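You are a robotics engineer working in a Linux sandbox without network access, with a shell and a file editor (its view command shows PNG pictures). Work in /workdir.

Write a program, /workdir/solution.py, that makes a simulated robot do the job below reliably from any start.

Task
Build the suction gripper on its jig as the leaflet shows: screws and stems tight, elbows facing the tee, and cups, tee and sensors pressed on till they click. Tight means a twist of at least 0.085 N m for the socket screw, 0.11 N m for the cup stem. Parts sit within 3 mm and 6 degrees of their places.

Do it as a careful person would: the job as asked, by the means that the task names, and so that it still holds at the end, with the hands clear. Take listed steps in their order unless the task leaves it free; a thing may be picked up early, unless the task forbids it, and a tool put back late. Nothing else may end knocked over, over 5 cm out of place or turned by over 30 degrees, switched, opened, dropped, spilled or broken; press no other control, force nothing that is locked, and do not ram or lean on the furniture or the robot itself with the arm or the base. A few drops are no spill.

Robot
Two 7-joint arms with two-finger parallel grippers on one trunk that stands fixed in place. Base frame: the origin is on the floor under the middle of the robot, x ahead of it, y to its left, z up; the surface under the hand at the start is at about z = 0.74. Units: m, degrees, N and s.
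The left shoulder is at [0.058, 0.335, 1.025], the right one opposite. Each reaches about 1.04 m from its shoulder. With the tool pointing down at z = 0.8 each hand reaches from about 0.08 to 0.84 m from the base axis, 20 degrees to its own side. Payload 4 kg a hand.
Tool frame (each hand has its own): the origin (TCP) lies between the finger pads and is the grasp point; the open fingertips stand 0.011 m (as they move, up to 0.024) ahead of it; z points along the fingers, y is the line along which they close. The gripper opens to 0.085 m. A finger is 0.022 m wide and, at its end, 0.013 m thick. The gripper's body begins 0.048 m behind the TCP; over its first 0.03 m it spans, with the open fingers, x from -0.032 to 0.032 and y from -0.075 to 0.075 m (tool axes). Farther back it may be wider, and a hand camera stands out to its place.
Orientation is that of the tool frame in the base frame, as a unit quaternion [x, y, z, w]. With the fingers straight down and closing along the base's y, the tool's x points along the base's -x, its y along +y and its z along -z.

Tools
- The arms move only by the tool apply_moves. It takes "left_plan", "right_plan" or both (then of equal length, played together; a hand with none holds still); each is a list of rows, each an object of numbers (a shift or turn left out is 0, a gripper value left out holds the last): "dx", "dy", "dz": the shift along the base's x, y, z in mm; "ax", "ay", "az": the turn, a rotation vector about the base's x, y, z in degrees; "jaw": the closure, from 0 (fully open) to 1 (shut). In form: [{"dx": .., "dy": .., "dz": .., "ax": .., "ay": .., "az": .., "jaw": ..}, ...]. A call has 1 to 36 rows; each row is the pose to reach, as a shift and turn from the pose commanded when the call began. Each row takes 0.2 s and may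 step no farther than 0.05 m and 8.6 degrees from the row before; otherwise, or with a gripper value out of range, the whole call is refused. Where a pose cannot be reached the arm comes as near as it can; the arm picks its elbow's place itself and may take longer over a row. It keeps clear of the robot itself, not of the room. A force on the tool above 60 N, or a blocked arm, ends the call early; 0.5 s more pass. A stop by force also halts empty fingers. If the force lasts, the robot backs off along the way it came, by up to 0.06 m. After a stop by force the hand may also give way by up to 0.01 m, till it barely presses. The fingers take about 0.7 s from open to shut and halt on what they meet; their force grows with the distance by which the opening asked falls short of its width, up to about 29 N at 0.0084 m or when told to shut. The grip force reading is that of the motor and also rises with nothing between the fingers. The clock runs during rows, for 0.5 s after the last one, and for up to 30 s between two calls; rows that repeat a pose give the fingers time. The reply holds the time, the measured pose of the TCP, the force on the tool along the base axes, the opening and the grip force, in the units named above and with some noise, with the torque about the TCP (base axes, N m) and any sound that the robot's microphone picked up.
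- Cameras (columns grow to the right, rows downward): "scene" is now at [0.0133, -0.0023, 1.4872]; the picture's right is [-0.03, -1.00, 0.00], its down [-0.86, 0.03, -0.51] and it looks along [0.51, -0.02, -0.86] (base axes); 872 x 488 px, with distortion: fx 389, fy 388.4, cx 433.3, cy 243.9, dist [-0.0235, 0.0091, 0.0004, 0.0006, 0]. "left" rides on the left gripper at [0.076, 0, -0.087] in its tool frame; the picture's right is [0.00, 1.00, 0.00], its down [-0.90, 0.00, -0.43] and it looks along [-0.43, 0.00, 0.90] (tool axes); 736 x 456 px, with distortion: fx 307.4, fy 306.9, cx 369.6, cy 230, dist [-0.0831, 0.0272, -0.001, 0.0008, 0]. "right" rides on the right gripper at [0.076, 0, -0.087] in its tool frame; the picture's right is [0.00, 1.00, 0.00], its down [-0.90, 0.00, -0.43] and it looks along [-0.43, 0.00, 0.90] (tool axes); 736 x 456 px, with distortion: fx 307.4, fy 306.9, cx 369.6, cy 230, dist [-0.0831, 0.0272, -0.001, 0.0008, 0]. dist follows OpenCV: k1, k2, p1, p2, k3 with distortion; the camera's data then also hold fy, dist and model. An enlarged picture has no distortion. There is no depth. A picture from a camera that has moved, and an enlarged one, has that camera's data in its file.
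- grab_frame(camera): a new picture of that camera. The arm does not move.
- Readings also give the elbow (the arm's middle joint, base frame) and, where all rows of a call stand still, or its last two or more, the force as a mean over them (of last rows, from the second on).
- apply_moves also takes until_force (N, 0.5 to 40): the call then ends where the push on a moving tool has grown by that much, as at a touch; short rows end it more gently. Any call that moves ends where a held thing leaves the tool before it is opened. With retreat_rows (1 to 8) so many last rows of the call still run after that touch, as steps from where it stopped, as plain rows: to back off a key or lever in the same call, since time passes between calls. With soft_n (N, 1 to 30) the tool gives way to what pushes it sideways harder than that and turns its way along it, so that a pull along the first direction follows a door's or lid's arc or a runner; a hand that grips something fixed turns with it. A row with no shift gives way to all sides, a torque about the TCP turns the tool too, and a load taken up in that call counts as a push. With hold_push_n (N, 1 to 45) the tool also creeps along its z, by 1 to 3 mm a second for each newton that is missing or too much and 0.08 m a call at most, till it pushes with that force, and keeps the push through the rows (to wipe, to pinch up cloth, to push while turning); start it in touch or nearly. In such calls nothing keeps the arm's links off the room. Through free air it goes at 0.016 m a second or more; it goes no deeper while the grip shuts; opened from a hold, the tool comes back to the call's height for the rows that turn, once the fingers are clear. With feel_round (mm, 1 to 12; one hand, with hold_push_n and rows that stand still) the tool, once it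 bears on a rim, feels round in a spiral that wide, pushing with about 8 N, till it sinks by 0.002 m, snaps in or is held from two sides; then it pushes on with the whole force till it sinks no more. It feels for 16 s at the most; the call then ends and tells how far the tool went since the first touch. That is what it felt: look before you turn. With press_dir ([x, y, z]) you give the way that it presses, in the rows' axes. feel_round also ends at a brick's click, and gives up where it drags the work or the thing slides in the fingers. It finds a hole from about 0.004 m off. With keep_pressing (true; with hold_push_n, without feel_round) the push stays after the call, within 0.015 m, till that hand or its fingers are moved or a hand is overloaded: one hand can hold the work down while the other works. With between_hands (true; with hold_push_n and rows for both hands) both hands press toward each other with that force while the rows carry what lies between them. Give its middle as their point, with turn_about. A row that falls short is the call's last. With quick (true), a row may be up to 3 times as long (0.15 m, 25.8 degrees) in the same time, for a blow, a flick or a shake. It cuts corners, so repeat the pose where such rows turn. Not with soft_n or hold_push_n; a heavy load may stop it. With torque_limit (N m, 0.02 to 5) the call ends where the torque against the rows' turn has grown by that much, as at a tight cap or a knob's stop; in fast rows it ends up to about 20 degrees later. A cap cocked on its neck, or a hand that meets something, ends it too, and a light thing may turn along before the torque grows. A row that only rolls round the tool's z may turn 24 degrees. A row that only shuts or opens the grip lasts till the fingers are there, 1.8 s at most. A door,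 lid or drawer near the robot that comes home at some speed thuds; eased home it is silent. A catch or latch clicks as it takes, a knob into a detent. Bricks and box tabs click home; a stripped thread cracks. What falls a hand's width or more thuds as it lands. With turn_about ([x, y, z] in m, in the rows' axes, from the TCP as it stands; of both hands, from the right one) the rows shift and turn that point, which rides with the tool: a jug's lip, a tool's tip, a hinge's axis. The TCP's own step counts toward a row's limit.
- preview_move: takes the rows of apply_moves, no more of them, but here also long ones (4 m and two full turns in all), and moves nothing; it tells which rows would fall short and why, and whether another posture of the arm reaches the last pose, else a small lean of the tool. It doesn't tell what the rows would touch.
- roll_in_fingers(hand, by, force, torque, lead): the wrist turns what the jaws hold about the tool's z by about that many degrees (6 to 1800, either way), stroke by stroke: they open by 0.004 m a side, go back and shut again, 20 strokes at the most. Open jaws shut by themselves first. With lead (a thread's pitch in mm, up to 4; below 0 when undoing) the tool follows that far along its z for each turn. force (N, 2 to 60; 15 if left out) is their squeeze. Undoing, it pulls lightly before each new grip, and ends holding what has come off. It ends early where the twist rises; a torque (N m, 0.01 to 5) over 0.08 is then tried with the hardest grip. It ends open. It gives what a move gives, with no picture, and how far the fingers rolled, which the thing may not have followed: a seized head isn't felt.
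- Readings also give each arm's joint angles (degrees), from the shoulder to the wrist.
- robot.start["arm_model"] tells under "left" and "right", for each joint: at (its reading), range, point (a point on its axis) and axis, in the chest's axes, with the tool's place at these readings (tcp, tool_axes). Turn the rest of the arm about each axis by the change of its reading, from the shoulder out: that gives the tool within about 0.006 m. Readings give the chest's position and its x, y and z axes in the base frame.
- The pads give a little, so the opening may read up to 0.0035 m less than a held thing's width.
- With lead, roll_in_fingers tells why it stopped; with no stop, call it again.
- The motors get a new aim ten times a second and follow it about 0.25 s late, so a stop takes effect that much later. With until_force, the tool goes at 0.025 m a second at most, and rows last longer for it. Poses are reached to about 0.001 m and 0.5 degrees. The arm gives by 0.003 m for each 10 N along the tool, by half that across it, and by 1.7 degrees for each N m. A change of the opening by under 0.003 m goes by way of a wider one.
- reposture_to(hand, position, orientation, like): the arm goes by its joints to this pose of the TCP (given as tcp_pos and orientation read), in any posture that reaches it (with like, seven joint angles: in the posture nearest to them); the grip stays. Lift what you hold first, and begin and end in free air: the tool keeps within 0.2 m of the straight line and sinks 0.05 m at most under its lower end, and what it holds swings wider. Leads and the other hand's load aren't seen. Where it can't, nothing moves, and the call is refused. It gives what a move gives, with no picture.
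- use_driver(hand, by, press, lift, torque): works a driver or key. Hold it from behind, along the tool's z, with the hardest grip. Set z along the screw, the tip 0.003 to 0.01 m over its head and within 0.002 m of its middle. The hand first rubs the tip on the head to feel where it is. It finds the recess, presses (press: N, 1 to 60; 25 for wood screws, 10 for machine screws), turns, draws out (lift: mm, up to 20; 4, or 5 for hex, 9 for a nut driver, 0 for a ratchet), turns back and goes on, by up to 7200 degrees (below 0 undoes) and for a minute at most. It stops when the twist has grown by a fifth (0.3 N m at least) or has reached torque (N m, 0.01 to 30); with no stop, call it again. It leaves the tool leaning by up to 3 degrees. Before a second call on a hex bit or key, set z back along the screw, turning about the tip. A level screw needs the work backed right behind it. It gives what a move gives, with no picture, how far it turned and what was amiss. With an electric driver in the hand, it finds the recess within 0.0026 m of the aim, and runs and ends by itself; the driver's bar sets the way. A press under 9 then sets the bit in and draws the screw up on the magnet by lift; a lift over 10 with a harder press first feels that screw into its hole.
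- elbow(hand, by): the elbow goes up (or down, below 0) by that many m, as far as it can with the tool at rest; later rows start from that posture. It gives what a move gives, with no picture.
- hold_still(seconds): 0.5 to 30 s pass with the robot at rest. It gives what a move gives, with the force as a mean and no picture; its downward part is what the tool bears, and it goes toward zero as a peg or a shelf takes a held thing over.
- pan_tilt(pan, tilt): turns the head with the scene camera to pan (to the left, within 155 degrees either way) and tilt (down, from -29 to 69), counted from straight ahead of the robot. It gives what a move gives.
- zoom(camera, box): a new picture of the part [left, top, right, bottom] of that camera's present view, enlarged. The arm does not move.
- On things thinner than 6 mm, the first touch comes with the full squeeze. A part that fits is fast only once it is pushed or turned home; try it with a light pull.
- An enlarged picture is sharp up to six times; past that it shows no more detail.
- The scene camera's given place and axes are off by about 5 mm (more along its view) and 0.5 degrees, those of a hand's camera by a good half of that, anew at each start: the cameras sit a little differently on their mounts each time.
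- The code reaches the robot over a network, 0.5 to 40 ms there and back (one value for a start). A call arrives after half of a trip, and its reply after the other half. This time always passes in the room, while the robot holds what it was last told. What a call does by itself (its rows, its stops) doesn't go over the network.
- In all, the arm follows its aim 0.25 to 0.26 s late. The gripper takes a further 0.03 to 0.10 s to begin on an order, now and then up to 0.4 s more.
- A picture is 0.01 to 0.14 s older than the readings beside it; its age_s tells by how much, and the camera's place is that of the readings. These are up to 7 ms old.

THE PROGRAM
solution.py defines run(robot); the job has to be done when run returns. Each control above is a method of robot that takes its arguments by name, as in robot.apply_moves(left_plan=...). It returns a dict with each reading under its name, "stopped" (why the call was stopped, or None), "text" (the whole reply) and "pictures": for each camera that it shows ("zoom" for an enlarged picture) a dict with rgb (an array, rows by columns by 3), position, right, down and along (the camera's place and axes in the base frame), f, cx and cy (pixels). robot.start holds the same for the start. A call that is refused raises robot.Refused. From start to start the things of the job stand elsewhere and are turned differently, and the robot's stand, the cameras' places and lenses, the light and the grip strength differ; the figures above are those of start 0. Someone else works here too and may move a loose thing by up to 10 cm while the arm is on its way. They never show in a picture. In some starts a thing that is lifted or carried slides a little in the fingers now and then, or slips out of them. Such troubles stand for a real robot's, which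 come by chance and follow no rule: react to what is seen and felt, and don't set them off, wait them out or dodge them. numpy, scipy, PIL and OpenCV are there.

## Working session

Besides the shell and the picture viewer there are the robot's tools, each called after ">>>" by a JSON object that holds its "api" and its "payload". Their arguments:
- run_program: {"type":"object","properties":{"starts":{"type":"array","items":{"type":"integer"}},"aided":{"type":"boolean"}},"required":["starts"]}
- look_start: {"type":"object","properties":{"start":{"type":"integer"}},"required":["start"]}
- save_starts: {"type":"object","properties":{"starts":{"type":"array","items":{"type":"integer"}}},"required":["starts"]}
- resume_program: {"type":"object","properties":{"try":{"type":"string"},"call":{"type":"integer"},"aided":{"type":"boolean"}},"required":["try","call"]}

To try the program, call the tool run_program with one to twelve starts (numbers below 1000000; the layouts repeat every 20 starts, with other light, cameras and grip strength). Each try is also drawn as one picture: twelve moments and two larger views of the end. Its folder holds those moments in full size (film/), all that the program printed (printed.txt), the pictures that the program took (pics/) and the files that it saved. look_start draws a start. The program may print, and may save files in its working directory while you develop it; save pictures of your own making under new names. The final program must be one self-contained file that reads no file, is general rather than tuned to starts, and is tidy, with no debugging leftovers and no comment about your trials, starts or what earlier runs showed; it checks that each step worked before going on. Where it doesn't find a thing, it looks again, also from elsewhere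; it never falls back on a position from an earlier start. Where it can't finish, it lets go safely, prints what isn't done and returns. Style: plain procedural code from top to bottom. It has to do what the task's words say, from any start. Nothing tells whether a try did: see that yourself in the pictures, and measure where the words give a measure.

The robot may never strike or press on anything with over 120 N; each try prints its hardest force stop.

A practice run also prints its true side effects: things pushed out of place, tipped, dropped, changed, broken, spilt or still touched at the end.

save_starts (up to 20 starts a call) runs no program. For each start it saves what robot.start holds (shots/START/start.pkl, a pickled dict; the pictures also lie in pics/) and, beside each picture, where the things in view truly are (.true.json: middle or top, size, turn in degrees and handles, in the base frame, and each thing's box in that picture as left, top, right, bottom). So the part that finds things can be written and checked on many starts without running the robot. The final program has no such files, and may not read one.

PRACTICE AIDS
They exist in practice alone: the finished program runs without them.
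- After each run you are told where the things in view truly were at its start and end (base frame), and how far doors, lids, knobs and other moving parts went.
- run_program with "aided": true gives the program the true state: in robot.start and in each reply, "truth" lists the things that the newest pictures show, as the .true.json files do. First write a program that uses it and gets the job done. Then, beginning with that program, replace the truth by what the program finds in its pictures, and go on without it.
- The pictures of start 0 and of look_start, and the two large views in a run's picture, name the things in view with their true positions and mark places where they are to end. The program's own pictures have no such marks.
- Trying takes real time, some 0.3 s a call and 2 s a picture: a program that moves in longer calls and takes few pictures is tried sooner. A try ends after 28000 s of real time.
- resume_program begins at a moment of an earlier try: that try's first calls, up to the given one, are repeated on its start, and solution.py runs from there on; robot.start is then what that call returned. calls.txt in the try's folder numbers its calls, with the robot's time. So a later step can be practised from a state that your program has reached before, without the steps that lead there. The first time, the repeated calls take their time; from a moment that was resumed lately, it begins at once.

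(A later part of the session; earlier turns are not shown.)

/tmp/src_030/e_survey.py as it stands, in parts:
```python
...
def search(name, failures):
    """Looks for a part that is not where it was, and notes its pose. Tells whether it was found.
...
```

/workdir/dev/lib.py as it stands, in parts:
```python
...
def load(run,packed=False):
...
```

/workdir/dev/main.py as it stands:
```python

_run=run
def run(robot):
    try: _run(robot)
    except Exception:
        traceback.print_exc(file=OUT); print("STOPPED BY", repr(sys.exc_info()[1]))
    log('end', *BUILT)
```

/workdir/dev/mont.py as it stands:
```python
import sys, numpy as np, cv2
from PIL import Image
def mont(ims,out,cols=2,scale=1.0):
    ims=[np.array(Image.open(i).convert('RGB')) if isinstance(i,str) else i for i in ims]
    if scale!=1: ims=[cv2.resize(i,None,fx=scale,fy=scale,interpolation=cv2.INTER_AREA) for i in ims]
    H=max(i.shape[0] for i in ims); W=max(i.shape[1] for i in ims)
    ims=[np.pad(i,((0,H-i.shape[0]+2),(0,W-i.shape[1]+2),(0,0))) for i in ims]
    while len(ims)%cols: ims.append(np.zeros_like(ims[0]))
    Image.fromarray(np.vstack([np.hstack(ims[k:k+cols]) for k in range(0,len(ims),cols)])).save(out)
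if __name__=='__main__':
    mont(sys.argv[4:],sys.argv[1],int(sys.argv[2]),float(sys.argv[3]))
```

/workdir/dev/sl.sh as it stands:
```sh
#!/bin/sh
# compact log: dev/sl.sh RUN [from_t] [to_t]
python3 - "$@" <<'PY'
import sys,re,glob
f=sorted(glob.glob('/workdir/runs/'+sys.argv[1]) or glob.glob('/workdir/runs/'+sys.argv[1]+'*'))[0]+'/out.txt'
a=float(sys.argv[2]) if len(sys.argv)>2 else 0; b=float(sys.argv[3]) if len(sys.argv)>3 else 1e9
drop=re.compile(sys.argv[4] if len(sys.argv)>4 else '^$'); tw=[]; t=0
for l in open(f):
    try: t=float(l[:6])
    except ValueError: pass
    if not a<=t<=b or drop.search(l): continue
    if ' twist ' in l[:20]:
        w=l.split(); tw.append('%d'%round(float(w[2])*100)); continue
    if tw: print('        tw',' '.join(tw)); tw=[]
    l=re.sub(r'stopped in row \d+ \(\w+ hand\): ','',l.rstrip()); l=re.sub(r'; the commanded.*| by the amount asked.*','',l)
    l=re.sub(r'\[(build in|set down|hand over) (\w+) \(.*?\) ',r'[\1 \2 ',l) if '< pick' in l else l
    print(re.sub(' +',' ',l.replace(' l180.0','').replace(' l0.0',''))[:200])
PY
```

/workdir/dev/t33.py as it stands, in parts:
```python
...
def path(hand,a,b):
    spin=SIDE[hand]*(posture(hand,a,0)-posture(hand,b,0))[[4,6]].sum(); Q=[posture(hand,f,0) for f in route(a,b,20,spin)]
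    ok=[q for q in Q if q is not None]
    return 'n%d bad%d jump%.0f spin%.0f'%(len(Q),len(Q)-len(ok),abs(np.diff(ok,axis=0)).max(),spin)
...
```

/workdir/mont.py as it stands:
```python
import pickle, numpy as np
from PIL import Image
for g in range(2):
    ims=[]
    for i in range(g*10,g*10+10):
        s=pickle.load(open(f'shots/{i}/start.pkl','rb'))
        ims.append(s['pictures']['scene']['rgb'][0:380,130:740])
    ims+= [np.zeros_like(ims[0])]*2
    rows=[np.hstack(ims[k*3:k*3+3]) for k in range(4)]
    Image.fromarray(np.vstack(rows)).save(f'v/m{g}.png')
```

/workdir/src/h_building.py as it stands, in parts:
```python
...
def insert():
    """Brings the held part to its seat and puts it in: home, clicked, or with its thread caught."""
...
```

```bash
cd /workdir; cat dev/ev.py; dev/sl.sh 030_start56 140 345 'zzz' | cut -c1-190 | head -90; cat runs/030_start56/printed.txt
```

```text
# per-run evaluation from the aided log
import sys,re,glob
for run in sorted(glob.glob('/workdir/runs/'+sys.argv[1]+'*'),key=lambda r:int(r.split('start')[-1])):
    L=open(run+'/out.txt').read().splitlines(); out=[]; name=None; y0=None; t0=0; ev=[]
    def flush(t):
        if name: out.append('%s:%d%s'%(name.replace(' ','')[:2]+name[-1]*name[-1].isdigit(),t-t0,'['+','.join(ev)+']' if ev else ''))
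    t=0
    for l in L:
        try: t=float(l[:6])
        except ValueError: pass
        m=re.search(r'> build_in #\d+ (.*)',l)
        if m: flush(t); name=m.group(1).strip(); t0=t; ev=[]; n=0
        if '< askew' in l and name: flush(t); name=None
        m=re.search(r'< askew (.*) = (\S+)',l)
        if m: out.append('ask %s=%s'%(m.group(1)[:2],m.group(2)))
        if '< measure_load' in l:
            n+=1; m=re.search(r'TRUE .* y(\S+) t',l); y0=float(m.group(1)) if m else None
        if '< insert' in l:
            if n>1: ev.append('%dtries'%n)
            if 'False' in l: ev.append('insF')
            n=0
        for k,v in (('left the tool','LEFT'),('< look.*False','lookF'),('> search','search'),('> push_out','PUSH'),('FORCED','F!'),('FAILED','FAILED'),('< examine = \[0\.','exF'),('> hand_over','ho'),('< hand_over = False','hoF'),('> set_down','sd'),('tighten = False','TIGHTF'),('choose_grip.*= None','gripNone'),('feel_round','feel'),('start_thread.*False','threadF'),('till_click.*False','clickF'),('seen_on_assembly.*= None','unseen'),('sight_assembly.*= False','noasm'),('thud','thud'),('crack','CRACK'),('blocked|60 N','BLOCK'),('< pick.*False','pickF')):
            if re.search(k,l):
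                m=re.match(v+r'(\d*)$',ev[-1]) if ev else None
                if m: ev[-1]=v+str(int(m.group(1) or 1)+1)
                else: ev.append(v)
        m=re.search(r'< ended (screw|stem) .*TRUE .* y(\S+) t',l)
        if m and y0 is not None: ev.append('%d°'%((y0-float(m.group(2))+(180 if m.group(1)=='stem' else 0))%360-(180 if m.group(1)=='stem' else 0))); y0=None
    flush(t)
    print(run.split('/')[-1],'%ds'%t,' '.join(out),'|',open(run+'/printed.txt').read().strip().splitlines()[-1][:200])
 140.9 < carry (445.9 -50.2 869.2 y-135.6) = True
 140.9 fit measure_load [pic21] share 0.56
 140.9 < measure_load pic21 = None (0.3 0.1 38.3 y-45.0 l179.8) prior (-0.2 -0.0 38.2 y-45.0) TRUE [-1.2, 0.7, 1.0] y179.0 t1
 140.9 fit sight_assembly [pic21] share 0.90
 140.9 < sight_assembly pic21 dowel 2 . = True
 145.8 < push_down 17 5 = None foot (446.6 -50.3 808.6 y-90.5 l0.1)
 145.8 < insert = True
 148.0 fit sight_assembly [pic22] share 0.91
 148.0 < sight_assembly pic22 dowel 2 . = True
 148.0 fit match seen_on_assembly 0.46
 148.0 fit seen_on_assembly [pic22] share 0.70
 148.0 < seen_on_assembly pic22 dowel 2 = (446.2 -49.4 809.7 y89.6 l0.1) seat (446.3 -49.4 810.0 y89.6) TRUE [-0.3, -0.6, 0.0] y179.0 t0
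 148.0 < inspect left dowel 2 3 = (446.2 -49.4 809.7 y89.6 l0.1)
 148.0 < build_in = True 2s
 148.0 > build_in #74 bar
 148.0 < choose_grip bar = [build in right (648.1 -73.1 779.4 y97.3) 43.60 14]
 161.9 fit matched pic23 (647.3 -72.1 756.0 y97.7) 1.66
 161.9 < look right bar = True (647.3 -72.1 756.0 y97.7) TRUE [-0.3, 0.1, -0.0] y-83.0 t0
 166.5 < pick bar [build in right 43.60 14] = True
 166.5 < way_out right = [[0, 0, 4] [0, 0, 14]]
 168.1 > insert #84
 171.6 < carry (460.3 -49.2 866.1 y89.6) = True
 171.6 fit measure_load [pic24] share 0.97
 171.6 < measure_load pic24 = None (-0.6 -0.2 23.3 y0.1 l179.4) prior (-0.3 -0.0 23.1 y-0.0) TRUE [0.6, 0.4, 0.2] y-91.0 t0
 171.6 fit sight_assembly [pic24] share 0.94
 171.6 < sight_assembly pic24 bar . = True
 176.9 ! #88 right (459.2 -48.2 845.8 y89.7 l179.4) F [0.6, -0.3, -2.0] op 44.10 force
 176.9 < push_down 17 5 = None foot (459.0 -49.0 822.5 y89.6 l0.2)
 176.9 < insert = True
 178.7 fit sight_assembly [pic25] share 0.83
 178.7 < sight_assembly pic25 bar . = True
 178.7 fit match seen_on_assembly 0.57
 178.7 fit seen_on_assembly [pic25] share 0.92
 178.7 < seen_on_assembly pic25 bar = (458.4 -49.7 821.7 y89.6 l0.3) seat (459.6 -48.9 822.0 y89.6) TRUE [0.4, -1.1, 0.0] y-91.0 t0
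 178.7 < inspect right bar 3 = (458.4 -49.7 821.7 y89.6 l0.3)
 178.7 < build_in = True 2s
 178.7 > build_in #91 screw 1
 178.7 < choose_grip screw 1 = [build in left (491.1 222.7 783.9 y123.9) 9.60 14]
 205.8 fit matched pic26 (492.3 222.9 745.0 y-26.2) 1.74
 205.8 < look left screw 1 = True (492.3 222.9 745.0 y-26.2) TRUE [-1.3, -0.9, -0.0] y-116.0 t0
 210.1 < pick screw 1 [build in left 9.60 14] = True
 210.1 < way_out left = [[0, 0, 4] [0, 0, 14]]
 211.7 > insert #101
 216.6 < carry (458.3 -67.6 877.6 y59.6) = True
 216.6 fit measure_load [pic27] share 0.78
 216.6 < measure_load pic27 = None (0.6 -0.2 38.7 y150.1 l179.6) prior (-0.1 0.0 38.6 y150.0) TRUE [-0.5, -0.9, 0.2] y-180.0 t1
 216.6 fit sight_assembly [pic27] share 0.63
 216.6 < sight_assembly pic27 screw 1 . = True
 221.3 ! #105 left (460.1 -68.6 860.7 y59.5 l179.6) F [-0.6, -0.2, 0.0] op 10.00 force
 221.3 < push_down 19 5 = None foot (460.5 -68.1 822.0 y-90.6)
 229.3 ! #106 left (460.3 -68.5 859.1 y124.1 l179.7) F [-1.3, 0.0, 3.4] op 10.00 {'hold_push_n': 4.0}
 236.6 < is_fast left = True
 236.6 < start_thread left = True
 236.6 < insert = True
 236.6 > run_down #112 left screw 1
 291.1 < run_down = None
 291.1 > tighten #126 left screw 1
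 328.5 ! #151 left (461.1 -75.5 854.6 y-85.7 l179.3) F [2.3, 0.4, 0.7] op 9.60 the torque grew
The gripper is built.
```

```bash
cd /workdir; awk '$1>290 && $1<376' runs/030_start56/out.txt | cut -c1-150; python3 - <<'EOF'
import sys; sys.path.insert(0,'/workdir/dev')
from lib import *
for r in ('030_start56','030_start57'):
  P=load(r,True)
  for p in P[26:36]:
    print(r,p['n'],p['tag'],[(np.round(np.array(t['centre'])*1000,1).tolist(),t['yaw']) for t in p['truth'] if 'screw' in t['name'] and t['centre'][2]>.8])
EOF
```

```text
 291.1  < run_down = None 
 291.1  > tighten #126 left screw 1
 328.5   ! #151 left (461.1 -75.5 854.6 y-85.7 l179.3) F [2.3, 0.4, 0.7] op 9.60 stopped in row 3 (left hand): the torque grew by the amount asked one
 329.2   twist -0.02 yaw -268.38 op 9.60
 329.9   twist 0.02 yaw 89.19 op 9.60
 330.6   twist 0.06 yaw 86.92 op 9.60
 331.4   twist 0.06 yaw 84.41 op 9.60
 332.1   twist 0.06 yaw 81.81 op 9.60
 332.8   twist 0.07 yaw 79.13 op 9.60
 333.5   twist 0.09 yaw 76.76 op 9.60
 334.2   twist 0.16 yaw 74.56 op 9.60
 334.9   twist 0.10 yaw 71.93 op 9.60
 335.6   twist 0.08 yaw 69.38 op 9.60
 336.4   twist 0.12 yaw 67.00 op 9.60
 337.1   twist 0.07 yaw 64.52 op 9.60
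 337.8   twist 0.06 yaw 62.01 op 9.60
 367.4   ! #184 left (459.9 -72.5 854.2 y-82.8 l180.0) F [0.6, -0.3, 0.3] op 9.80 stopped in row 3 (left hand): the torque grew by the amount asked on
 368.1   twist 0.14 yaw -264.89 op 9.80
 368.8   twist 0.10 yaw -267.25 op 9.80
 369.5   twist 0.16 yaw 90.00 op 9.80
 369.5  < tighten = True 
 371.4  < ended screw 1 TRUE [-0.7, -0.9, 0.0] y45.0 t0
 373.0 < build_in = True 3s
 373.0 > build_in #192 screw 2
 373.0  < choose_grip screw 2 = [build in left (514.8 271.2 783.9 y108.9 l180.0) 9.60 14] 
030_start56 26 look []
030_start56 27 view_of [([458.0, -68.0, 849.0], -180.0)]
030_start56 28 view_of [([459.0, -68.0, 826.0], 45.0)]
030_start56 29 look [([459.0, -68.0, 826.0], 45.0)]
030_start56 30 view_of [([459.0, -33.0, 849.0], -165.0), ([459.0, -68.0, 826.0], 45.0)]
030_start56 31 view_of [([461.0, -32.0, 826.0], -10.0), ([459.0, -68.0, 826.0], 45.0)]
030_start56 32 look [([461.0, -32.0, 826.0], -10.0), ([459.0, -68.0, 826.0], 45.0)]
030_start56 33 view_of [([461.0, -32.0, 826.0], -10.0), ([459.0, -68.0, 826.0], 45.0)]
030_start56 34 view_of [([460.0, -32.0, 826.0], -9.0), ([460.0, -68.0, 826.0], 45.0)]
030_start56 35 look [([460.0, -32.0, 826.0], -9.0), ([460.0, -68.0, 826.0], 45.0)]
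030_start57 26 view_of []
030_start57 27 view_of []
030_start57 28 look []
030_start57 29 view_of [([360.0, -17.0, 847.0], -107.0)]
030_start57 30 view_of [([359.0, -18.0, 826.0], 56.0)]
030_start57 31 look []
030_start57 32 view_of [([358.0, 18.0, 849.0], -106.0), ([359.0, -18.0, 826.0], 56.0)]
030_start57 33 view_of [([360.0, 18.0, 826.0], 45.0), ([359.0, -18.0, 826.0], 56.0)]
030_start57 34 look [([360.0, 18.0, 826.0], 45.0)]
030_start57 35 view_of [([360.0, 18.0, 826.0], 45.0), ([359.0, -18.0, 826.0], 56.0)]
```

```bash
cd /workdir; cat > dev/t41.py <<'EOF'
# screws: run_down time, time to first torque stop, tighten time, final angle
import sys,re,glob
for run in sorted(glob.glob('/workdir/runs/'+sys.argv[1]+'*')):
    L=open(run+'/out.txt').read().splitlines(); y0=None; out=[]
    for l in L:
        try: t=float(l[:6])
        except ValueError: continue
        if '< measure_load' in l:
            m=re.search(r'TRUE .* y(\S+) t',l); y0=float(m.group(1)) if m else None
        if '< push_down' in l: foot=re.search(r'foot \(\S+ \S+ (\S+)',l).group(1)
        if '> run_down' in l: t0=t; stops=[]; tw=[]
        if '> tighten' in l: t1=t
        if 'torque grew' in l: stops.append(int(t-t1)); tw.append([])
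        m=re.search(r'twist (\S+) yaw',l)
        if m and tw: tw[-1].append(int(float(m.group(1))*100))
        m=re.search(r'< ended (screw) .*TRUE \[(.*)\] y(\S+) t',l)
        if m and y0 is not None: print(run[-11:],'foot',foot,'rd %.0f'%(t1-t0),'stops',stops,'ang %d'%((y0-float(m.group(3)))%360),tw[-1][-5:])
EOF
python3 dev/t41.py 030; python3 dev/t41.py 026 | awk '{print}' | grep -v "ang 2[01][0-9]\|ang 19[5-9]"; python3 dev/t41.py 025 | grep -v "ang 2[01][0-9]\|ang 19[5-9]";  python3 dev/t41.py 022 | grep -v "ang 2[01][0-9]\|ang 19[5-9]"; python3 dev/t41.py 023 | grep -v "ang 2[01][0-9]\|ang 19[5-9]"
```

```text
030_start52 foot 822.4 rd 58 stops [41, 55] ang 202 [9, 14, 11, 13, 14]
030_start52 foot 822.5 rd 58 stops [33] ang 204 [10, 13, 20]
030_start53 foot 822.5 rd 44 stops [18, 32, 80, 118, 125] ang 204 [11, 10, 14, 11, 19]
030_start53 foot 823.0 rd 67 stops [5] ang 233 [0, 0, 6, 14, 15]
030_start54 foot 819.9 rd 68 stops [5] ang 203 [5, 9, 16]
030_start54 foot 820.5 rd 68 stops [5] ang 210 [10, 11, 8, 12, 15]
030_start55 foot 821.8 rd 65 stops [5] ang 200 [15, 15]
030_start55 foot 821.3 rd 60 stops [27, 33, 50, 66] ang 207 [7, 13, 11, 16]
030_start56 foot 822.0 rd 55 stops [37, 76] ang 135 [14, 10, 16]
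030_start56 foot 822.1 rd 68 stops [5] ang 205 [-1, 6, 10, 14, 15]
030_start57 foot 822.6 rd 64 stops [31] ang 197 [14, 16]
030_start57 foot 821.6 rd 67 stops [6] ang 209 [6, 12, 14, 11, 17]
030_start58 foot 821.5 rd 58 stops [9, 23, 39, 58, 71, 80, 101, 118, 134, 153, 173, 179] ang 207 [15, 15]
030_start58 foot 821.0 rd 58 stops [44, 62] ang 207 [10, 6, 11, 11, 16]
030_start59 foot 822.0 rd 62 stops [13, 46, 52, 70, 88, 104, 122, 142, 158] ang 212 [8, 20]
030_start59 foot 821.5 rd 66 stops [9, 24, 36] ang 209 [14, 15, 13]
030_start60 foot 824.0 rd 51 stops [33, 58, 80, 94] ang 203 [7, 13, 12, 15, 15]
030_start60 foot 820.9 rd 65 stops [6, 20, 31, 39, 61] ang 211 [11, 14, 19]
030_start61 foot 821.0 rd 72 stops [6, 22] ang 208 [12, 14, 15]
030_start61 foot 823.9 rd 70 stops [5, 23] ang 214 [11, 10, 13, 12, 15]
030_start62 foot 821.8 rd 61 stops [27, 34, 52, 68] ang 206 [10, 12, 14, 16]
030_start62 foot 821.3 rd 67 stops [6] ang 206 [8, 14, 16]
030_start63 foot 821.7 rd 63 stops [34, 46] ang 209 [-4, 12, 13, 15, 17]
030_start63 foot 821.3 rd 69 stops [6] ang 215 [-3, 14, 19]
026_start44 foot 822.4 rd 67 stops [6] ang 232 [3, 11, 14, 15]
026_start49 foot 822.2 rd 65 stops [20] ang 72 [3, 8, 11, 15, 14]
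025_start35 foot 822.1 rd 60 stops [15] ang 71 [10, 11, 14, 12, 16]
022_start13 foot 823.2 rd 54 stops [37] ang 328 [11, 12, 11, 12, 14]
022_start15 foot 822.5 rd 53 stops [26] ang 222 [9, 13, 9, 14, 15]
023_start16 foot 823.0 rd 64 stops [7, 35, 41, 58, 73] ang 171 [9, 12, 17]
023_start18 foot 822.6 rd 53 stops [6] ang 336 [-4, 5, 8, 18]
```

```bash
cd /workdir; cat dev/mk.sh; python3 dev/unused.py; awk 'length>120' src/*.py; dev/mk.sh; rm -rf /tmp/src_031; cp -r src /tmp/src_031
python3 -c "import ast;ast.parse(open('solution.py').read())"; df -h /workdir | tail -1
```

```text
#!/bin/sh
cd /workdir; cat $(ls src/[a-z]_*.py) dev/hooks.py ${1:-dev/main.py} > solution.py; python3 -m py_compile solution.py
unused ['run'] dups []
turned unused  undefined {'step'} shadows 
glide unused  undefined {'width', 'step'} shadows 
swing unused {None} undefined  shadows 
/dev/vda        252G  4.6G   77G   6% /
```

>>> {"api": "run_program", "payload": {"starts": [64,65,66,67,68,69,70,71,72,73,74,75], "aided": true}}

```text
start 64: the program ran to its end; ended at 1031 s after 522 calls; force stops 0; side effects: none; picture: runs/031_start64/film.png
truly, at the start (base frame, m): head block middle [0.463, -0.308, 0.76], turned -147.0 degrees; cross bar middle [0.556, 0.067, 0.76], turned -95.0 degrees; dowel pin middle [0.377, 0.248, 0.757], turned -93.0 degrees; banjo elbow middle [0.3, -0.133, 0.746], turned 6.0 degrees; brass spacer middle [0.319, -0.169, 0.745], turned 117.0 degrees; dowel pin middle [0.432, 0.246, 0.757], turned -93.0 degrees; banjo elbow middle [0.562, -0.15, 0.746], turned -25.0 degrees; brass spacer middle [0.572, -0.066, 0.745], turned -47.0 degrees; socket screw middle [0.383, 0.356, 0.755], turned -93.0 degrees; socket screw middle [0.38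, 0.302, 0.755], turned -93.0 degrees; cup stem middle [0.438, 0.353, 0.772], turned -93.0 degrees; cup stem middle [0.435, 0.299, 0.772], turned -93.0 degrees; suction cup middle [0.498, -0.157, 0.749], turned 170.0 degrees; suction cup middle [0.365, -0.139, 0.749], turned 158.0 degrees; plate sensor middle [0.492, 0.351, 0.773], turned -93.0 degrees; plate sensor middle [0.49, 0.297, 0.773], turned -93.0 degrees
truly, at the end (base frame, m): head block middle [0.41, 0.05, 0.802], turned -92.0 degrees; cross bar middle [0.41, 0.05, 0.826], turned -89.0 degrees; dowel pin middle [0.424, 0.05, 0.822], turned -102.0 degrees; banjo elbow middle [0.409, 0.098, 0.849], turned -88.0 degrees; brass spacer middle [0.411, -0.005, 0.86], turned 150.0 degrees; dowel pin middle [0.396, 0.05, 0.822], turned -25.0 degrees; banjo elbow middle [0.411, 0.002, 0.849], turned 92.0 degrees; brass spacer middle [0.409, 0.105, 0.86], turned 17.0 degrees; socket screw middle [0.41, 0.068, 0.826], turned -11.0 degrees; socket screw middle [0.409, 0.032, 0.826], turned 68.0 degrees; cup stem middle [0.409, 0.105, 0.848], turned -114.0 degrees; cup stem middle [0.411, -0.005, 0.848], turned -112.0 degrees; suction cup middle [0.411, -0.005, 0.874], turned -131.0 degrees; suction cup middle [0.409, 0.105, 0.874], turned -170.0 degrees; plate sensor middle [0.408, 0.137, 0.849], turned 4.0 degrees; plate sensor middle [0.411, -0.037, 0.85], turned 179.0 degrees
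The gripper is built.

start 65: the program ran to its end; ended at 1030 s after 553 calls; force stops 0; side effects: none; picture: runs/031_start65/film.png
truly, at the start (base frame, m): head block middle [0.361, -0.025, 0.76], turned -96.0 degrees; cross bar middle [0.599, -0.073, 0.76], turned -97.0 degrees; dowel pin middle [0.426, 0.163, 0.757], turned -89.0 degrees; banjo elbow middle [0.663, 0.131, 0.746], turned 144.0 degrees; brass spacer middle [0.614, 0.107, 0.745], turned -63.0 degrees; dowel pin middle [0.481, 0.164, 0.757], turned -89.0 degrees; banjo elbow middle [0.354, -0.212, 0.746], turned 178.0 degrees; brass spacer middle [0.487, -0.274, 0.745], turned 143.0 degrees; socket screw middle [0.424, 0.271, 0.755], turned -89.0 degrees; socket screw middle [0.425, 0.217, 0.755], turned -89.0 degrees; cup stem middle [0.479, 0.272, 0.772], turned -89.0 degrees; cup stem middle [0.48, 0.218, 0.772], turned -89.0 degrees; suction cup middle [0.634, -0.212, 0.749], turned 55.0 degrees; suction cup middle [0.667, -0.083, 0.749], turned 157.0 degrees; plate sensor middle [0.534, 0.273, 0.773], turned -89.0 degrees; plate sensor middle [0.535, 0.219, 0.773], turned -89.0 degrees
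truly, at the end (base frame, m): head block middle [0.46, 0.0, 0.802], turned -92.0 degrees; cross bar middle [0.46, 0.0, 0.826], turned -90.0 degrees; dowel pin middle [0.474, 0.0, 0.822], turned -90.0 degrees; banjo elbow middle [0.459, -0.049, 0.849], turned 90.0 degrees; brass spacer middle [0.459, -0.055, 0.86], turned -122.0 degrees; dowel pin middle [0.446, 0.0, 0.822], turned 8.0 degrees; banjo elbow middle [0.46, 0.048, 0.849], turned -90.0 degrees; brass spacer middle [0.46, 0.055, 0.86], turned -142.0 degrees; socket screw middle [0.46, 0.018, 0.826], turned 71.0 degrees; socket screw middle [0.459, -0.018, 0.826], turned 76.0 degrees; cup stem middle [0.46, 0.055, 0.848], turned -98.0 degrees; cup stem middle [0.459, -0.055, 0.848], turned -98.0 degrees; suction cup middle [0.459, -0.055, 0.874], turned 130.0 degrees; suction cup middle [0.46, 0.055, 0.874], turned -129.0 degrees; plate sensor middle [0.46, 0.087, 0.85], turned -178.0 degrees; plate sensor middle [0.459, -0.087, 0.849], turned 15.0 degrees
The gripper is built.

start 66: the program ran to its end; ended at 197 s after 106 calls; force stops 0; side effects: twin screw1 is still touched; picture: runs/031_start66/film.png
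truly, at the start (base frame, m): head block middle [0.434, -0.308, 0.76], turned -117.0 degrees; cross bar middle [0.588, 0.025, 0.76], turned -88.0 degrees; dowel pin middle [0.387, 0.204, 0.757], turned -81.0 degrees; banjo elbow middle [0.353, 0.035, 0.746], turned -132.0 degrees; brass spacer middle [0.654, 0.131, 0.745], turned 67.0 degrees; dowel pin middle [0.441, 0.213, 0.757], turned -81.0 degrees; banjo elbow middle [0.539, -0.236, 0.746], turned -142.0 degrees; brass spacer middle [0.656, -0.223, 0.745], turned -112.0 degrees; socket screw middle [0.37, 0.311, 0.755], turned -81.0 degrees; socket screw middle [0.378, 0.257, 0.755], turned -81.0 degrees; cup stem middle [0.424, 0.319, 0.772], turned -81.0 degrees; cup stem middle [0.432, 0.266, 0.772], turned -81.0 degrees; suction cup middle [0.524, -0.148, 0.749], turned 53.0 degrees; suction cup middle [0.629, -0.284, 0.749], turned 28.0 degrees; plate sensor middle [0.478, 0.328, 0.773], turned -81.0 degrees; plate sensor middle [0.487, 0.275, 0.773], turned -81.0 degrees
truly, at the end (base frame, m): head block middle [0.46, 0.0, 0.802], turned -90.0 degrees; cross bar middle [0.46, 0.0, 0.826], turned -89.0 degrees; dowel pin middle [0.474, 0.0, 0.822], turned -89.0 degrees; banjo elbow middle [0.353, 0.035, 0.746], turned -132.0 degrees; brass spacer middle [0.654, 0.131, 0.745], turned 67.0 degrees; dowel pin middle [0.446, 0.0, 0.822], turned -45.0 degrees; banjo elbow middle [0.539, -0.236, 0.746], turned -142.0 degrees; brass spacer middle [0.656, -0.223, 0.745], turned -112.0 degrees; socket screw middle [0.37, 0.311, 0.755], turned -81.0 degrees; socket screw middle [0.464, -0.013, 0.853], turned -88.0 degrees; cup stem middle [0.424, 0.319, 0.772], turned -81.0 degrees; cup stem middle [0.432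, 0.266, 0.772], turned -81.0 degrees; suction cup middle [0.524, -0.148, 0.749], turned 53.0 degrees; suction cup middle [0.629, -0.284, 0.749], turned 28.0 degrees; plate sensor middle [0.478, 0.328, 0.773], turned -81.0 degrees; plate sensor middle [0.487, 0.275, 0.773], turned -81.0 degrees
STOPPED BY ValueError('zero-size array to reduction operation maximum which has no identity')

start 67: the program ran to its end; ended at 1170 s after 596 calls; force stops 0; side effects: none; picture: runs/031_start67/film.png
truly, at the start (base frame, m): head block middle [0.595, -0.129, 0.76], turned -88.0 degrees; cross bar middle [0.619, 0.014, 0.76], turned -88.0 degrees; dowel pin middle [0.383, 0.152, 0.757], turned -86.0 degrees; banjo elbow middle [0.348, -0.195, 0.746], turned 111.0 degrees; brass spacer middle [0.688, -0.187, 0.745], turned -161.0 degrees; dowel pin middle [0.438, 0.156, 0.757], turned -86.0 degrees; banjo elbow middle [0.53, -0.272, 0.746], turned -132.0 degrees; brass spacer middle [0.472, -0.132, 0.745], turned 36.0 degrees; socket screw middle [0.374, 0.26, 0.755], turned -86.0 degrees; socket screw middle [0.379, 0.206, 0.755], turned -86.0 degrees; cup stem middle [0.429, 0.264, 0.772], turned -86.0 degrees; cup stem middle [0.433, 0.21, 0.772], turned -86.0 degrees; suction cup middle [0.48, -0.342, 0.749], turned 49.0 degrees; suction cup middle [0.678, -0.113, 0.749], turned 23.0 degrees; plate sensor middle [0.484, 0.268, 0.773], turned -86.0 degrees; plate sensor middle [0.488, 0.214, 0.773], turned -86.0 degrees
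truly, at the end (base frame, m): head block middle [0.46, 0.0, 0.802], turned -92.0 degrees; cross bar middle [0.46, 0.0, 0.826], turned -90.0 degrees; dowel pin middle [0.474, 0.0, 0.822], turned -72.0 degrees; banjo elbow middle [0.459, -0.048, 0.849], turned 90.0 degrees; brass spacer middle [0.459, -0.055, 0.86], turned -72.0 degrees; dowel pin middle [0.446, 0.0, 0.822], turned -51.0 degrees; banjo elbow middle [0.46, 0.048, 0.849], turned -91.0 degrees; brass spacer middle [0.46, 0.054, 0.86], turned 95.0 degrees; socket screw middle [0.46, 0.018, 0.826], turned 61.0 degrees; socket screw middle [0.46, -0.018, 0.826], turned 65.0 degrees; cup stem middle [0.46, 0.055, 0.848], turned -39.0 degrees; cup stem middle [0.459, -0.055, 0.848], turned -87.0 degrees; suction cup middle [0.459, -0.055, 0.874], turned 123.0 degrees; suction cup middle [0.46, 0.055, 0.874], turned 97.0 degrees; plate sensor middle [0.46, 0.087, 0.85], turned -179.0 degrees; plate sensor middle [0.459, -0.087, 0.85], turned 14.0 degrees
The gripper is built.

start 68: the program ran to its end; ended at 1356 s after 765 calls; force stops 0; side effects: none; picture: runs/031_start68/film.png
truly, at the start (base frame, m): head block middle [0.576, -0.18, 0.76], turned -3.0 degrees; cross bar middle [0.469, -0.066, 0.76], turned -95.0 degrees; dowel pin middle [0.338, 0.107, 0.757], turned -64.0 degrees; banjo elbow middle [0.555, 0.049, 0.746], turned -22.0 degrees; brass spacer middle [0.438, -0.331, 0.745], turned 123.0 degrees; dowel pin middle [0.388, 0.131, 0.757], turned -64.0 degrees; banjo elbow middle [0.239, -0.18, 0.746], turned -138.0 degrees; brass spacer middle [0.328, -0.275, 0.745], turned 112.0 degrees; socket screw middle [0.291, 0.204, 0.755], turned -64.0 degrees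; cup stem middle [0.34, 0.228, 0.772], turned -64.0 degrees; cup stem middle [0.364, 0.18, 0.772], turned -64.0 degrees; suction cup middle [0.413, -0.29, 0.749], turned 114.0 degrees; suction cup middle [0.353, -0.216, 0.749], turned 134.0 degrees; plate sensor middle [0.39, 0.252, 0.773], turned -64.0 degrees; plate sensor middle [0.413, 0.204, 0.773], turned -64.0 degrees; tube tee middle [0.48, 0.191, 0.765], turned -64.0 degrees
truly, at the end (base frame, m): head block middle [0.36, -0.05, 0.802], turned 88.0 degrees; cross bar middle [0.36, -0.05, 0.826], turned -90.0 degrees; banjo elbow middle [0.36, -0.098, 0.849], turned 91.0 degrees; brass spacer middle [0.359, 0.005, 0.86], turned -131.0 degrees; dowel pin middle [0.346, -0.05, 0.822], turned -53.0 degrees; banjo elbow middle [0.36, -0.002, 0.849], turned -90.0 degrees; brass spacer middle [0.36, -0.105, 0.86], turned 145.0 degrees; socket screw middle [0.361, -0.032, 0.826], turned 117.0 degrees; socket screw middle [0.359, -0.068, 0.826], turned 89.0 degrees; cup stem middle [0.359, 0.005, 0.848], turned -8.0 degrees; cup stem middle [0.36, -0.105, 0.848], turned -75.0 degrees; suction cup middle [0.36, -0.105, 0.874], turned 173.0 degrees; suction cup middle [0.359, 0.005, 0.874], turned 166.0 degrees; plate sensor middle [0.359, 0.037, 0.85], turned 0.0 degrees; plate sensor middle [0.36, -0.137, 0.85], turned -24.0 degrees; tube tee middle [0.36, -0.05, 0.842], turned 90.0 degrees
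The gripper is built.

start 69: the program ran to its end; ended at 3001 s after 1124 calls; force stops 0; side effects: none; picture: runs/031_start69/film.png
truly, at the start (base frame, m): head block middle [0.66, -0.372, 0.76], turned -130.0 degrees; cross bar middle [0.628, -0.037, 0.76], turned -86.0 degrees; dowel pin middle [0.361, 0.124, 0.757], turned -92.0 degrees; banjo elbow middle [0.65, 0.112, 0.746], turned 48.0 degrees; brass spacer middle [0.675, -0.297, 0.745], turned 33.0 degrees; dowel pin middle [0.416, 0.122, 0.757], turned -92.0 degrees; banjo elbow middle [0.574, -0.203, 0.746], turned 40.0 degrees; brass spacer middle [0.462, -0.193, 0.745], turned 98.0 degrees; socket screw middle [0.365, 0.232, 0.755], turned -92.0 degrees; socket screw middle [0.363, 0.178, 0.755], turned -92.0 degrees; cup stem middle [0.42, 0.23, 0.772], turned -92.0 degrees; cup stem middle [0.418, 0.176, 0.772], turned -92.0 degrees; suction cup middle [0.345, -0.23, 0.749], turned 128.0 degrees; suction cup middle [0.401, -0.265, 0.749], turned -110.0 degrees; plate sensor middle [0.475, 0.229, 0.773], turned -92.0 degrees; plate sensor middle [0.473, 0.175, 0.773], turned -92.0 degrees
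truly, at the end (base frame, m): head block middle [0.46, -0.05, 0.802], turned -92.0 degrees; cross bar middle [0.46, -0.05, 0.826], turned -90.0 degrees; dowel pin middle [0.474, -0.05, 0.822], turned -42.0 degrees; banjo elbow middle [0.65, 0.112, 0.746], turned 48.0 degrees; brass spacer middle [0.675, -0.297, 0.745], turned 33.0 degrees; dowel pin middle [0.446, -0.049, 0.822], turned -13.0 degrees; banjo elbow middle [0.574, -0.203, 0.746], turned 40.0 degrees; brass spacer middle [0.462, -0.193, 0.745], turned 98.0 degrees; socket screw middle [0.133, 0.139, 0.05], turned -34.0 degrees; socket screw middle [0.46, -0.068, 0.826], turned 68.0 degrees; cup stem middle [0.42, 0.23, 0.772], turned -92.0 degrees; cup stem middle [0.418, 0.176, 0.772], turned -92.0 degrees; suction cup middle [0.345, -0.23, 0.749], turned 128.0 degrees; suction cup middle [0.401, -0.265, 0.749], turned -110.0 degrees; plate sensor middle [0.475, 0.229, 0.773], turned -92.0 degrees; plate sensor middle [0.473, 0.175, 0.773], turned -92.0 degrees
STOPPED BY RuntimeError('dev time cap')

start 70: the program ran to its end; ended at 1078 s after 581 calls; force stops 0; side effects: none; picture: runs/031_start70/film.png
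truly, at the start (base frame, m): head block middle [0.446, -0.097, 0.76], turned 161.0 degrees; cross bar middle [0.523, 0.05, 0.76], turned -93.0 degrees; dowel pin middle [0.353, 0.21, 0.757], turned -72.0 degrees; banjo elbow middle [0.392, -0.293, 0.746], turned 108.0 degrees; brass spacer middle [0.332, -0.143, 0.745], turned 9.0 degrees; dowel pin middle [0.406, 0.226, 0.757], turned -72.0 degrees; banjo elbow middle [0.533, -0.099, 0.746], turned -109.0 degrees; brass spacer middle [0.281, -0.127, 0.745], turned 2.0 degrees; socket screw middle [0.337, 0.261, 0.755], turned -72.0 degrees; cup stem middle [0.373, 0.329, 0.772], turned -72.0 degrees; cup stem middle [0.389, 0.278, 0.772], turned -72.0 degrees; suction cup middle [0.452, -0.006, 0.749], turned 56.0 degrees; suction cup middle [0.385, -0.172, 0.749], turned 116.0 degrees; plate sensor middle [0.425, 0.346, 0.773], turned -72.0 degrees; plate sensor middle [0.442, 0.294, 0.773], turned -72.0 degrees; tube tee middle [0.505, 0.272, 0.765], turned -72.0 degrees
truly, at the end (base frame, m): head block middle [0.36, 0.05, 0.802], turned 91.0 degrees; cross bar middle [0.36, 0.05, 0.826], turned -89.0 degrees; banjo elbow middle [0.361, 0.002, 0.849], turned 91.0 degrees; brass spacer middle [0.36, 0.105, 0.86], turned 40.0 degrees; dowel pin middle [0.346, 0.05, 0.822], turned -125.0 degrees; banjo elbow middle [0.359, 0.098, 0.849], turned -90.0 degrees; brass spacer middle [0.361, -0.005, 0.86], turned 17.0 degrees; socket screw middle [0.36, 0.068, 0.826], turned 71.0 degrees; socket screw middle [0.36, 0.032, 0.826], turned 79.0 degrees; cup stem middle [0.359, 0.105, 0.848], turned -82.0 degrees; cup stem middle [0.361, -0.005, 0.848], turned -96.0 degrees; suction cup middle [0.359, 0.105,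 0.874], turned 134.0 degrees; suction cup middle [0.361, -0.005, 0.874], turned 165.0 degrees; plate sensor middle [0.359, 0.137, 0.849], turned 180.0 degrees; plate sensor middle [0.361, -0.037, 0.85], turned -28.0 degrees; tube tee middle [0.36, 0.05, 0.842], turned 90.0 degrees
The gripper is built.

start 71: the program ran to its end; ended at 1080 s after 499 calls; force stops 1, the hardest at 60 N; side effects: none; picture: runs/031_start71/film.png
truly, at the start (base frame, m): head block middle [0.345, -0.264, 0.76], turned 135.0 degrees; cross bar middle [0.578, 0.007, 0.76], turned -84.0 degrees; dowel pin middle [0.331, 0.158, 0.757], turned -87.0 degrees; banjo elbow middle [0.497, -0.082, 0.746], turned -76.0 degrees; brass spacer middle [0.53, -0.129, 0.745], turned 176.0 degrees; dowel pin middle [0.386, 0.161, 0.757], turned -87.0 degrees; banjo elbow middle [0.292, -0.071, 0.746], turned -22.0 degrees; brass spacer middle [0.505, -0.188, 0.745], turned -39.0 degrees; socket screw middle [0.326, 0.266, 0.755], turned -87.0 degrees; socket screw middle [0.328, 0.212, 0.755], turned -87.0 degrees; cup stem middle [0.381, 0.269, 0.772], turned -87.0 degrees; cup stem middle [0.383, 0.215, 0.772], turned -87.0 degrees; suction cup middle [0.302, -0.179, 0.749], turned -161.0 degrees; suction cup middle [0.542, -0.309, 0.749], turned -76.0 degrees; plate sensor middle [0.436, 0.271, 0.773], turned -87.0 degrees; plate sensor middle [0.438, 0.217, 0.773], turned -87.0 degrees
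truly, at the end (base frame, m): head block middle [0.41, 0.0, 0.802], turned 89.0 degrees; cross bar middle [0.41, 0.0, 0.826], turned -90.0 degrees; banjo elbow middle [0.41, 0.049, 0.849], turned -90.0 degrees; brass spacer middle [0.409, -0.055, 0.86], turned -126.0 degrees; dowel pin middle [0.396, 0.0, 0.822], turned 7.0 degrees; banjo elbow middle [0.409, -0.048, 0.849], turned 90.0 degrees; brass spacer middle [0.41, 0.055, 0.86], turned 19.0 degrees; socket screw middle [0.41, 0.018, 0.826], turned -167.0 degrees; socket screw middle [0.41, -0.018, 0.826], turned 77.0 degrees; cup stem middle [0.41, 0.055, 0.848], turned -27.0 degrees; cup stem middle [0.409, -0.055, 0.848], turned -82.0 degrees; suction cup middle [0.409, -0.055, 0.874], turned -146.0 degrees; suction cup middle [0.41, 0.055, 0.875], turned -1.0 degrees; plate sensor middle [0.41, 0.087, 0.85], turned 180.0 degrees; plate sensor middle [0.409, -0.087, 0.849], turned 150.0 degrees; tube tee middle [0.41, 0.0, 0.842], turned 90.0 degrees
The gripper is built.

start 72: the program ran to its end; ended at 1007 s after 524 calls; force stops 0; side effects: none; picture: runs/031_start72/film.png
truly, at the start (base frame, m): head block middle [0.329, -0.085, 0.76], turned 40.0 degrees; cross bar middle [0.49, 0.097, 0.76], turned -75.0 degrees; dowel pin middle [0.278, 0.333, 0.757], turned -114.0 degrees; banjo elbow middle [0.567, -0.16, 0.746], turned -4.0 degrees; brass spacer middle [0.602, -0.079, 0.745], turned 124.0 degrees; dowel pin middle [0.328, 0.31, 0.757], turned -114.0 degrees; banjo elbow middle [0.444, -0.092, 0.746], turned -152.0 degrees; brass spacer middle [0.399, -0.143, 0.745], turned 166.0 degrees; socket screw middle [0.322, 0.431, 0.755], turned -114.0 degrees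; socket screw middle [0.3, 0.382, 0.755], turned -114.0 degrees; cup stem middle [0.372, 0.409, 0.772], turned -114.0 degrees; cup stem middle [0.35, 0.359, 0.772], turned -114.0 degrees; suction cup middle [0.503, -0.039, 0.749], turned -137.0 degrees; suction cup middle [0.254, -0.046, 0.749], turned 101.0 degrees; plate sensor middle [0.422, 0.386, 0.773], turned -114.0 degrees; plate sensor middle [0.4, 0.337, 0.773], turned -114.0 degrees
truly, at the end (base frame, m): head block middle [0.36, 0.1, 0.802], turned 89.0 degrees; cross bar middle [0.36, 0.1, 0.826], turned -90.0 degrees; banjo elbow middle [0.36, 0.052, 0.849], turned 89.0 degrees; brass spacer middle [0.36, 0.155, 0.86], turned -162.0 degrees; dowel pin middle [0.346, 0.1, 0.822], turned -25.0 degrees; banjo elbow middle [0.36, 0.148, 0.849], turned -90.0 degrees; brass spacer middle [0.359, 0.045, 0.86], turned -150.0 degrees; socket screw middle [0.36, 0.118, 0.826], turned -54.0 degrees; socket screw middle [0.36, 0.082, 0.826], turned -11.0 degrees; cup stem middle [0.36, 0.155, 0.848], turned -142.0 degrees; cup stem middle [0.359, 0.045, 0.848], turned -129.0 degrees; suction cup middle [0.36, 0.155, 0.874], turned -76.0 degrees; suction cup middle [0.359, 0.045, 0.874], turned 116.0 degrees; plate sensor middle [0.36, 0.187, 0.849], turned 0.0 degrees; plate sensor middle [0.359, 0.012, 0.85], turned 180.0 degrees; tube tee middle [0.36, 0.1, 0.842], turned 89.0 degrees
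The gripper is built.

start 73: the program ran to its end; ended at 1001 s after 451 calls; force stops 0; side effects: none; picture: runs/031_start73/film.png
truly, at the start (base frame, m): head block middle [0.402, -0.37, 0.76], turned -21.0 degrees; cross bar middle [0.513, -0.133, 0.76], turned -74.0 degrees; dowel pin middle [0.332, 0.132, 0.757], turned -103.0 degrees; banjo elbow middle [0.464, -0.284, 0.746], turned 77.0 degrees; brass spacer middle [0.263, -0.188, 0.745], turned -30.0 degrees; dowel pin middle [0.386, 0.12, 0.757], turned -103.0 degrees; banjo elbow middle [0.551, -0.287, 0.746], turned -72.0 degrees; brass spacer middle [0.413, -0.25, 0.745], turned -160.0 degrees; socket screw middle [0.356, 0.238, 0.755], turned -103.0 degrees; socket screw middle [0.344, 0.185, 0.755], turned -103.0 degrees; cup stem middle [0.409, 0.226, 0.772], turned -103.0 degrees; cup stem middle [0.397, 0.173, 0.772], turned -103.0 degrees; suction cup middle [0.486, 0.015, 0.749], turned 60.0 degrees; suction cup middle [0.552, -0.388, 0.749], turned -74.0 degrees; plate sensor middle [0.463, 0.214, 0.773], turned -103.0 degrees; plate sensor middle [0.451, 0.161, 0.773], turned -103.0 degrees
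truly, at the end (base frame, m): head block middle [0.36, -0.1, 0.802], turned 90.0 degrees; cross bar middle [0.36, -0.1, 0.826], turned -90.0 degrees; dowel pin middle [0.374, -0.1, 0.822], turned -86.0 degrees; banjo elbow middle [0.36, -0.052, 0.849], turned -91.0 degrees; brass spacer middle [0.359, -0.155, 0.86], turned -105.0 degrees; dowel pin middle [0.346, -0.1, 0.822], turned -143.0 degrees; banjo elbow middle [0.36, -0.148, 0.849], turned 89.0 degrees; brass spacer middle [0.36, -0.045, 0.86], turned -161.0 degrees; socket screw middle [0.36, -0.082, 0.826], turned 64.0 degrees; socket screw middle [0.36, -0.118, 0.826], turned 63.0 degrees; cup stem middle [0.36, -0.045, 0.848], turned -115.0 degrees; cup stem middle [0.36, -0.155, 0.848], turned -114.0 degrees; suction cup middle [0.36, -0.155, 0.874], turned 42.0 degrees; suction cup middle [0.36, -0.045, 0.874], turned 15.0 degrees; plate sensor middle [0.36, -0.013, 0.849], turned -178.0 degrees; plate sensor middle [0.359, -0.187, 0.849], turned -180.0 degrees
The gripper is built.

start 74: the program ran to its end; ended at 1130 s after 529 calls; force stops 0; side effects: none; picture: runs/031_start74/film.png
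truly, at the start (base frame, m): head block middle [0.422, -0.152, 0.76], turned -16.0 degrees; cross bar middle [0.594, -0.053, 0.76], turned -95.0 degrees; dowel pin middle [0.426, 0.19, 0.757], turned -81.0 degrees; banjo elbow middle [0.612, -0.262, 0.746], turned -167.0 degrees; brass spacer middle [0.535, -0.13, 0.745], turned -117.0 degrees; dowel pin middle [0.48, 0.199, 0.757], turned -81.0 degrees; banjo elbow middle [0.369, -0.277, 0.746], turned 118.0 degrees; brass spacer middle [0.684, -0.14, 0.745], turned -173.0 degrees; socket screw middle [0.409, 0.297, 0.755], turned -81.0 degrees; socket screw middle [0.417, 0.243, 0.755], turned -81.0 degrees; cup stem middle [0.463, 0.306, 0.772], turned -81.0 degrees; cup stem middle [0.472, 0.252, 0.772], turned -81.0 degrees; suction cup middle [0.46, -0.212, 0.749], turned -158.0 degrees; suction cup middle [0.691, -0.323, 0.749], turned 144.0 degrees; plate sensor middle [0.517, 0.314, 0.773], turned -81.0 degrees; plate sensor middle [0.526, 0.261, 0.773], turned -81.0 degrees
truly, at the end (base frame, m): head block middle [0.46, 0.0, 0.802], turned -89.0 degrees; cross bar middle [0.461, 0.0, 0.826], turned -90.0 degrees; dowel pin middle [0.474, 0.0, 0.822], turned -35.0 degrees; banjo elbow middle [0.461, 0.049, 0.849], turned -89.0 degrees; brass spacer middle [0.461, -0.055, 0.86], turned -13.0 degrees; dowel pin middle [0.446, 0.0, 0.822], turned 178.0 degrees; banjo elbow middle [0.461, -0.048, 0.849], turned 90.0 degrees; brass spacer middle [0.461, 0.055, 0.86], turned -86.0 degrees; socket screw middle [0.46, 0.018, 0.826], turned 129.0 degrees; socket screw middle [0.461, -0.018, 0.826], turned 71.0 degrees; cup stem middle [0.46, 0.055, 0.848], turned -71.0 degrees; cup stem middle [0.461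, -0.055, 0.848], turned -92.0 degrees; suction cup middle [0.461, -0.055, 0.874], turned -97.0 degrees; suction cup middle [0.46, 0.055, 0.874], turned -125.0 degrees; plate sensor middle [0.46, 0.087, 0.849], turned -179.0 degrees; plate sensor middle [0.461, -0.087, 0.85], turned 167.0 degrees
The gripper is built.

start 75: the program ran to its end; ended at 1172 s after 587 calls; force stops 0; side effects: none; picture: runs/031_start75/film.png
truly, at the start (base frame, m): head block middle [0.435, -0.145, 0.76], turned -88.0 degrees; cross bar middle [0.515, -0.003, 0.76], turned -93.0 degrees; dowel pin middle [0.321, 0.218, 0.757], turned -88.0 degrees; banjo elbow middle [0.354, -0.274, 0.746], turned -20.0 degrees; brass spacer middle [0.478, -0.31, 0.745], turned 36.0 degrees; dowel pin middle [0.376, 0.22, 0.757], turned -88.0 degrees; banjo elbow middle [0.564, -0.174, 0.746], turned 54.0 degrees; brass spacer middle [0.587, -0.012, 0.745], turned 95.0 degrees; socket screw middle [0.316, 0.326, 0.755], turned -88.0 degrees; socket screw middle [0.319, 0.272, 0.755], turned -88.0 degrees; cup stem middle [0.371, 0.328, 0.772], turned -88.0 degrees; cup stem middle [0.374, 0.274, 0.772], turned -88.0 degrees; suction cup middle [0.382, -0.132, 0.749], turned 169.0 degrees; suction cup middle [0.63, -0.15, 0.749], turned 79.0 degrees; plate sensor middle [0.426, 0.33, 0.773], turned -88.0 degrees; plate sensor middle [0.429, 0.276, 0.773], turned -88.0 degrees
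truly, at the end (base frame, m): head block middle [0.41, 0.05, 0.802], turned -89.0 degrees; cross bar middle [0.41, 0.05, 0.826], turned -89.0 degrees; dowel pin middle [0.424, 0.05, 0.822], turned -23.0 degrees; banjo elbow middle [0.41, 0.001, 0.849], turned 91.0 degrees; brass spacer middle [0.41, 0.104, 0.86], turned 112.0 degrees; dowel pin middle [0.396, 0.05, 0.822], turned 7.0 degrees; banjo elbow middle [0.41, 0.098, 0.849], turned -90.0 degrees; brass spacer middle [0.411, -0.006, 0.86], turned 164.0 degrees; socket screw middle [0.41, 0.068, 0.826], turned 66.0 degrees; socket screw middle [0.41, 0.032, 0.826], turned 66.0 degrees; cup stem middle [0.41, 0.105, 0.848], turned -99.0 degrees; cup stem middle [0.411, -0.005, 0.848], turned -81.0 degrees; suction cup middle [0.411, -0.005, 0.874], turned -143.0 degrees; suction cup middle [0.41, 0.105, 0.874], turned 154.0 degrees; plate sensor middle [0.41, 0.136, 0.85], turned -179.0 degrees; plate sensor middle [0.411, -0.038, 0.85], turned -180.0 degrees
The gripper is built.
```

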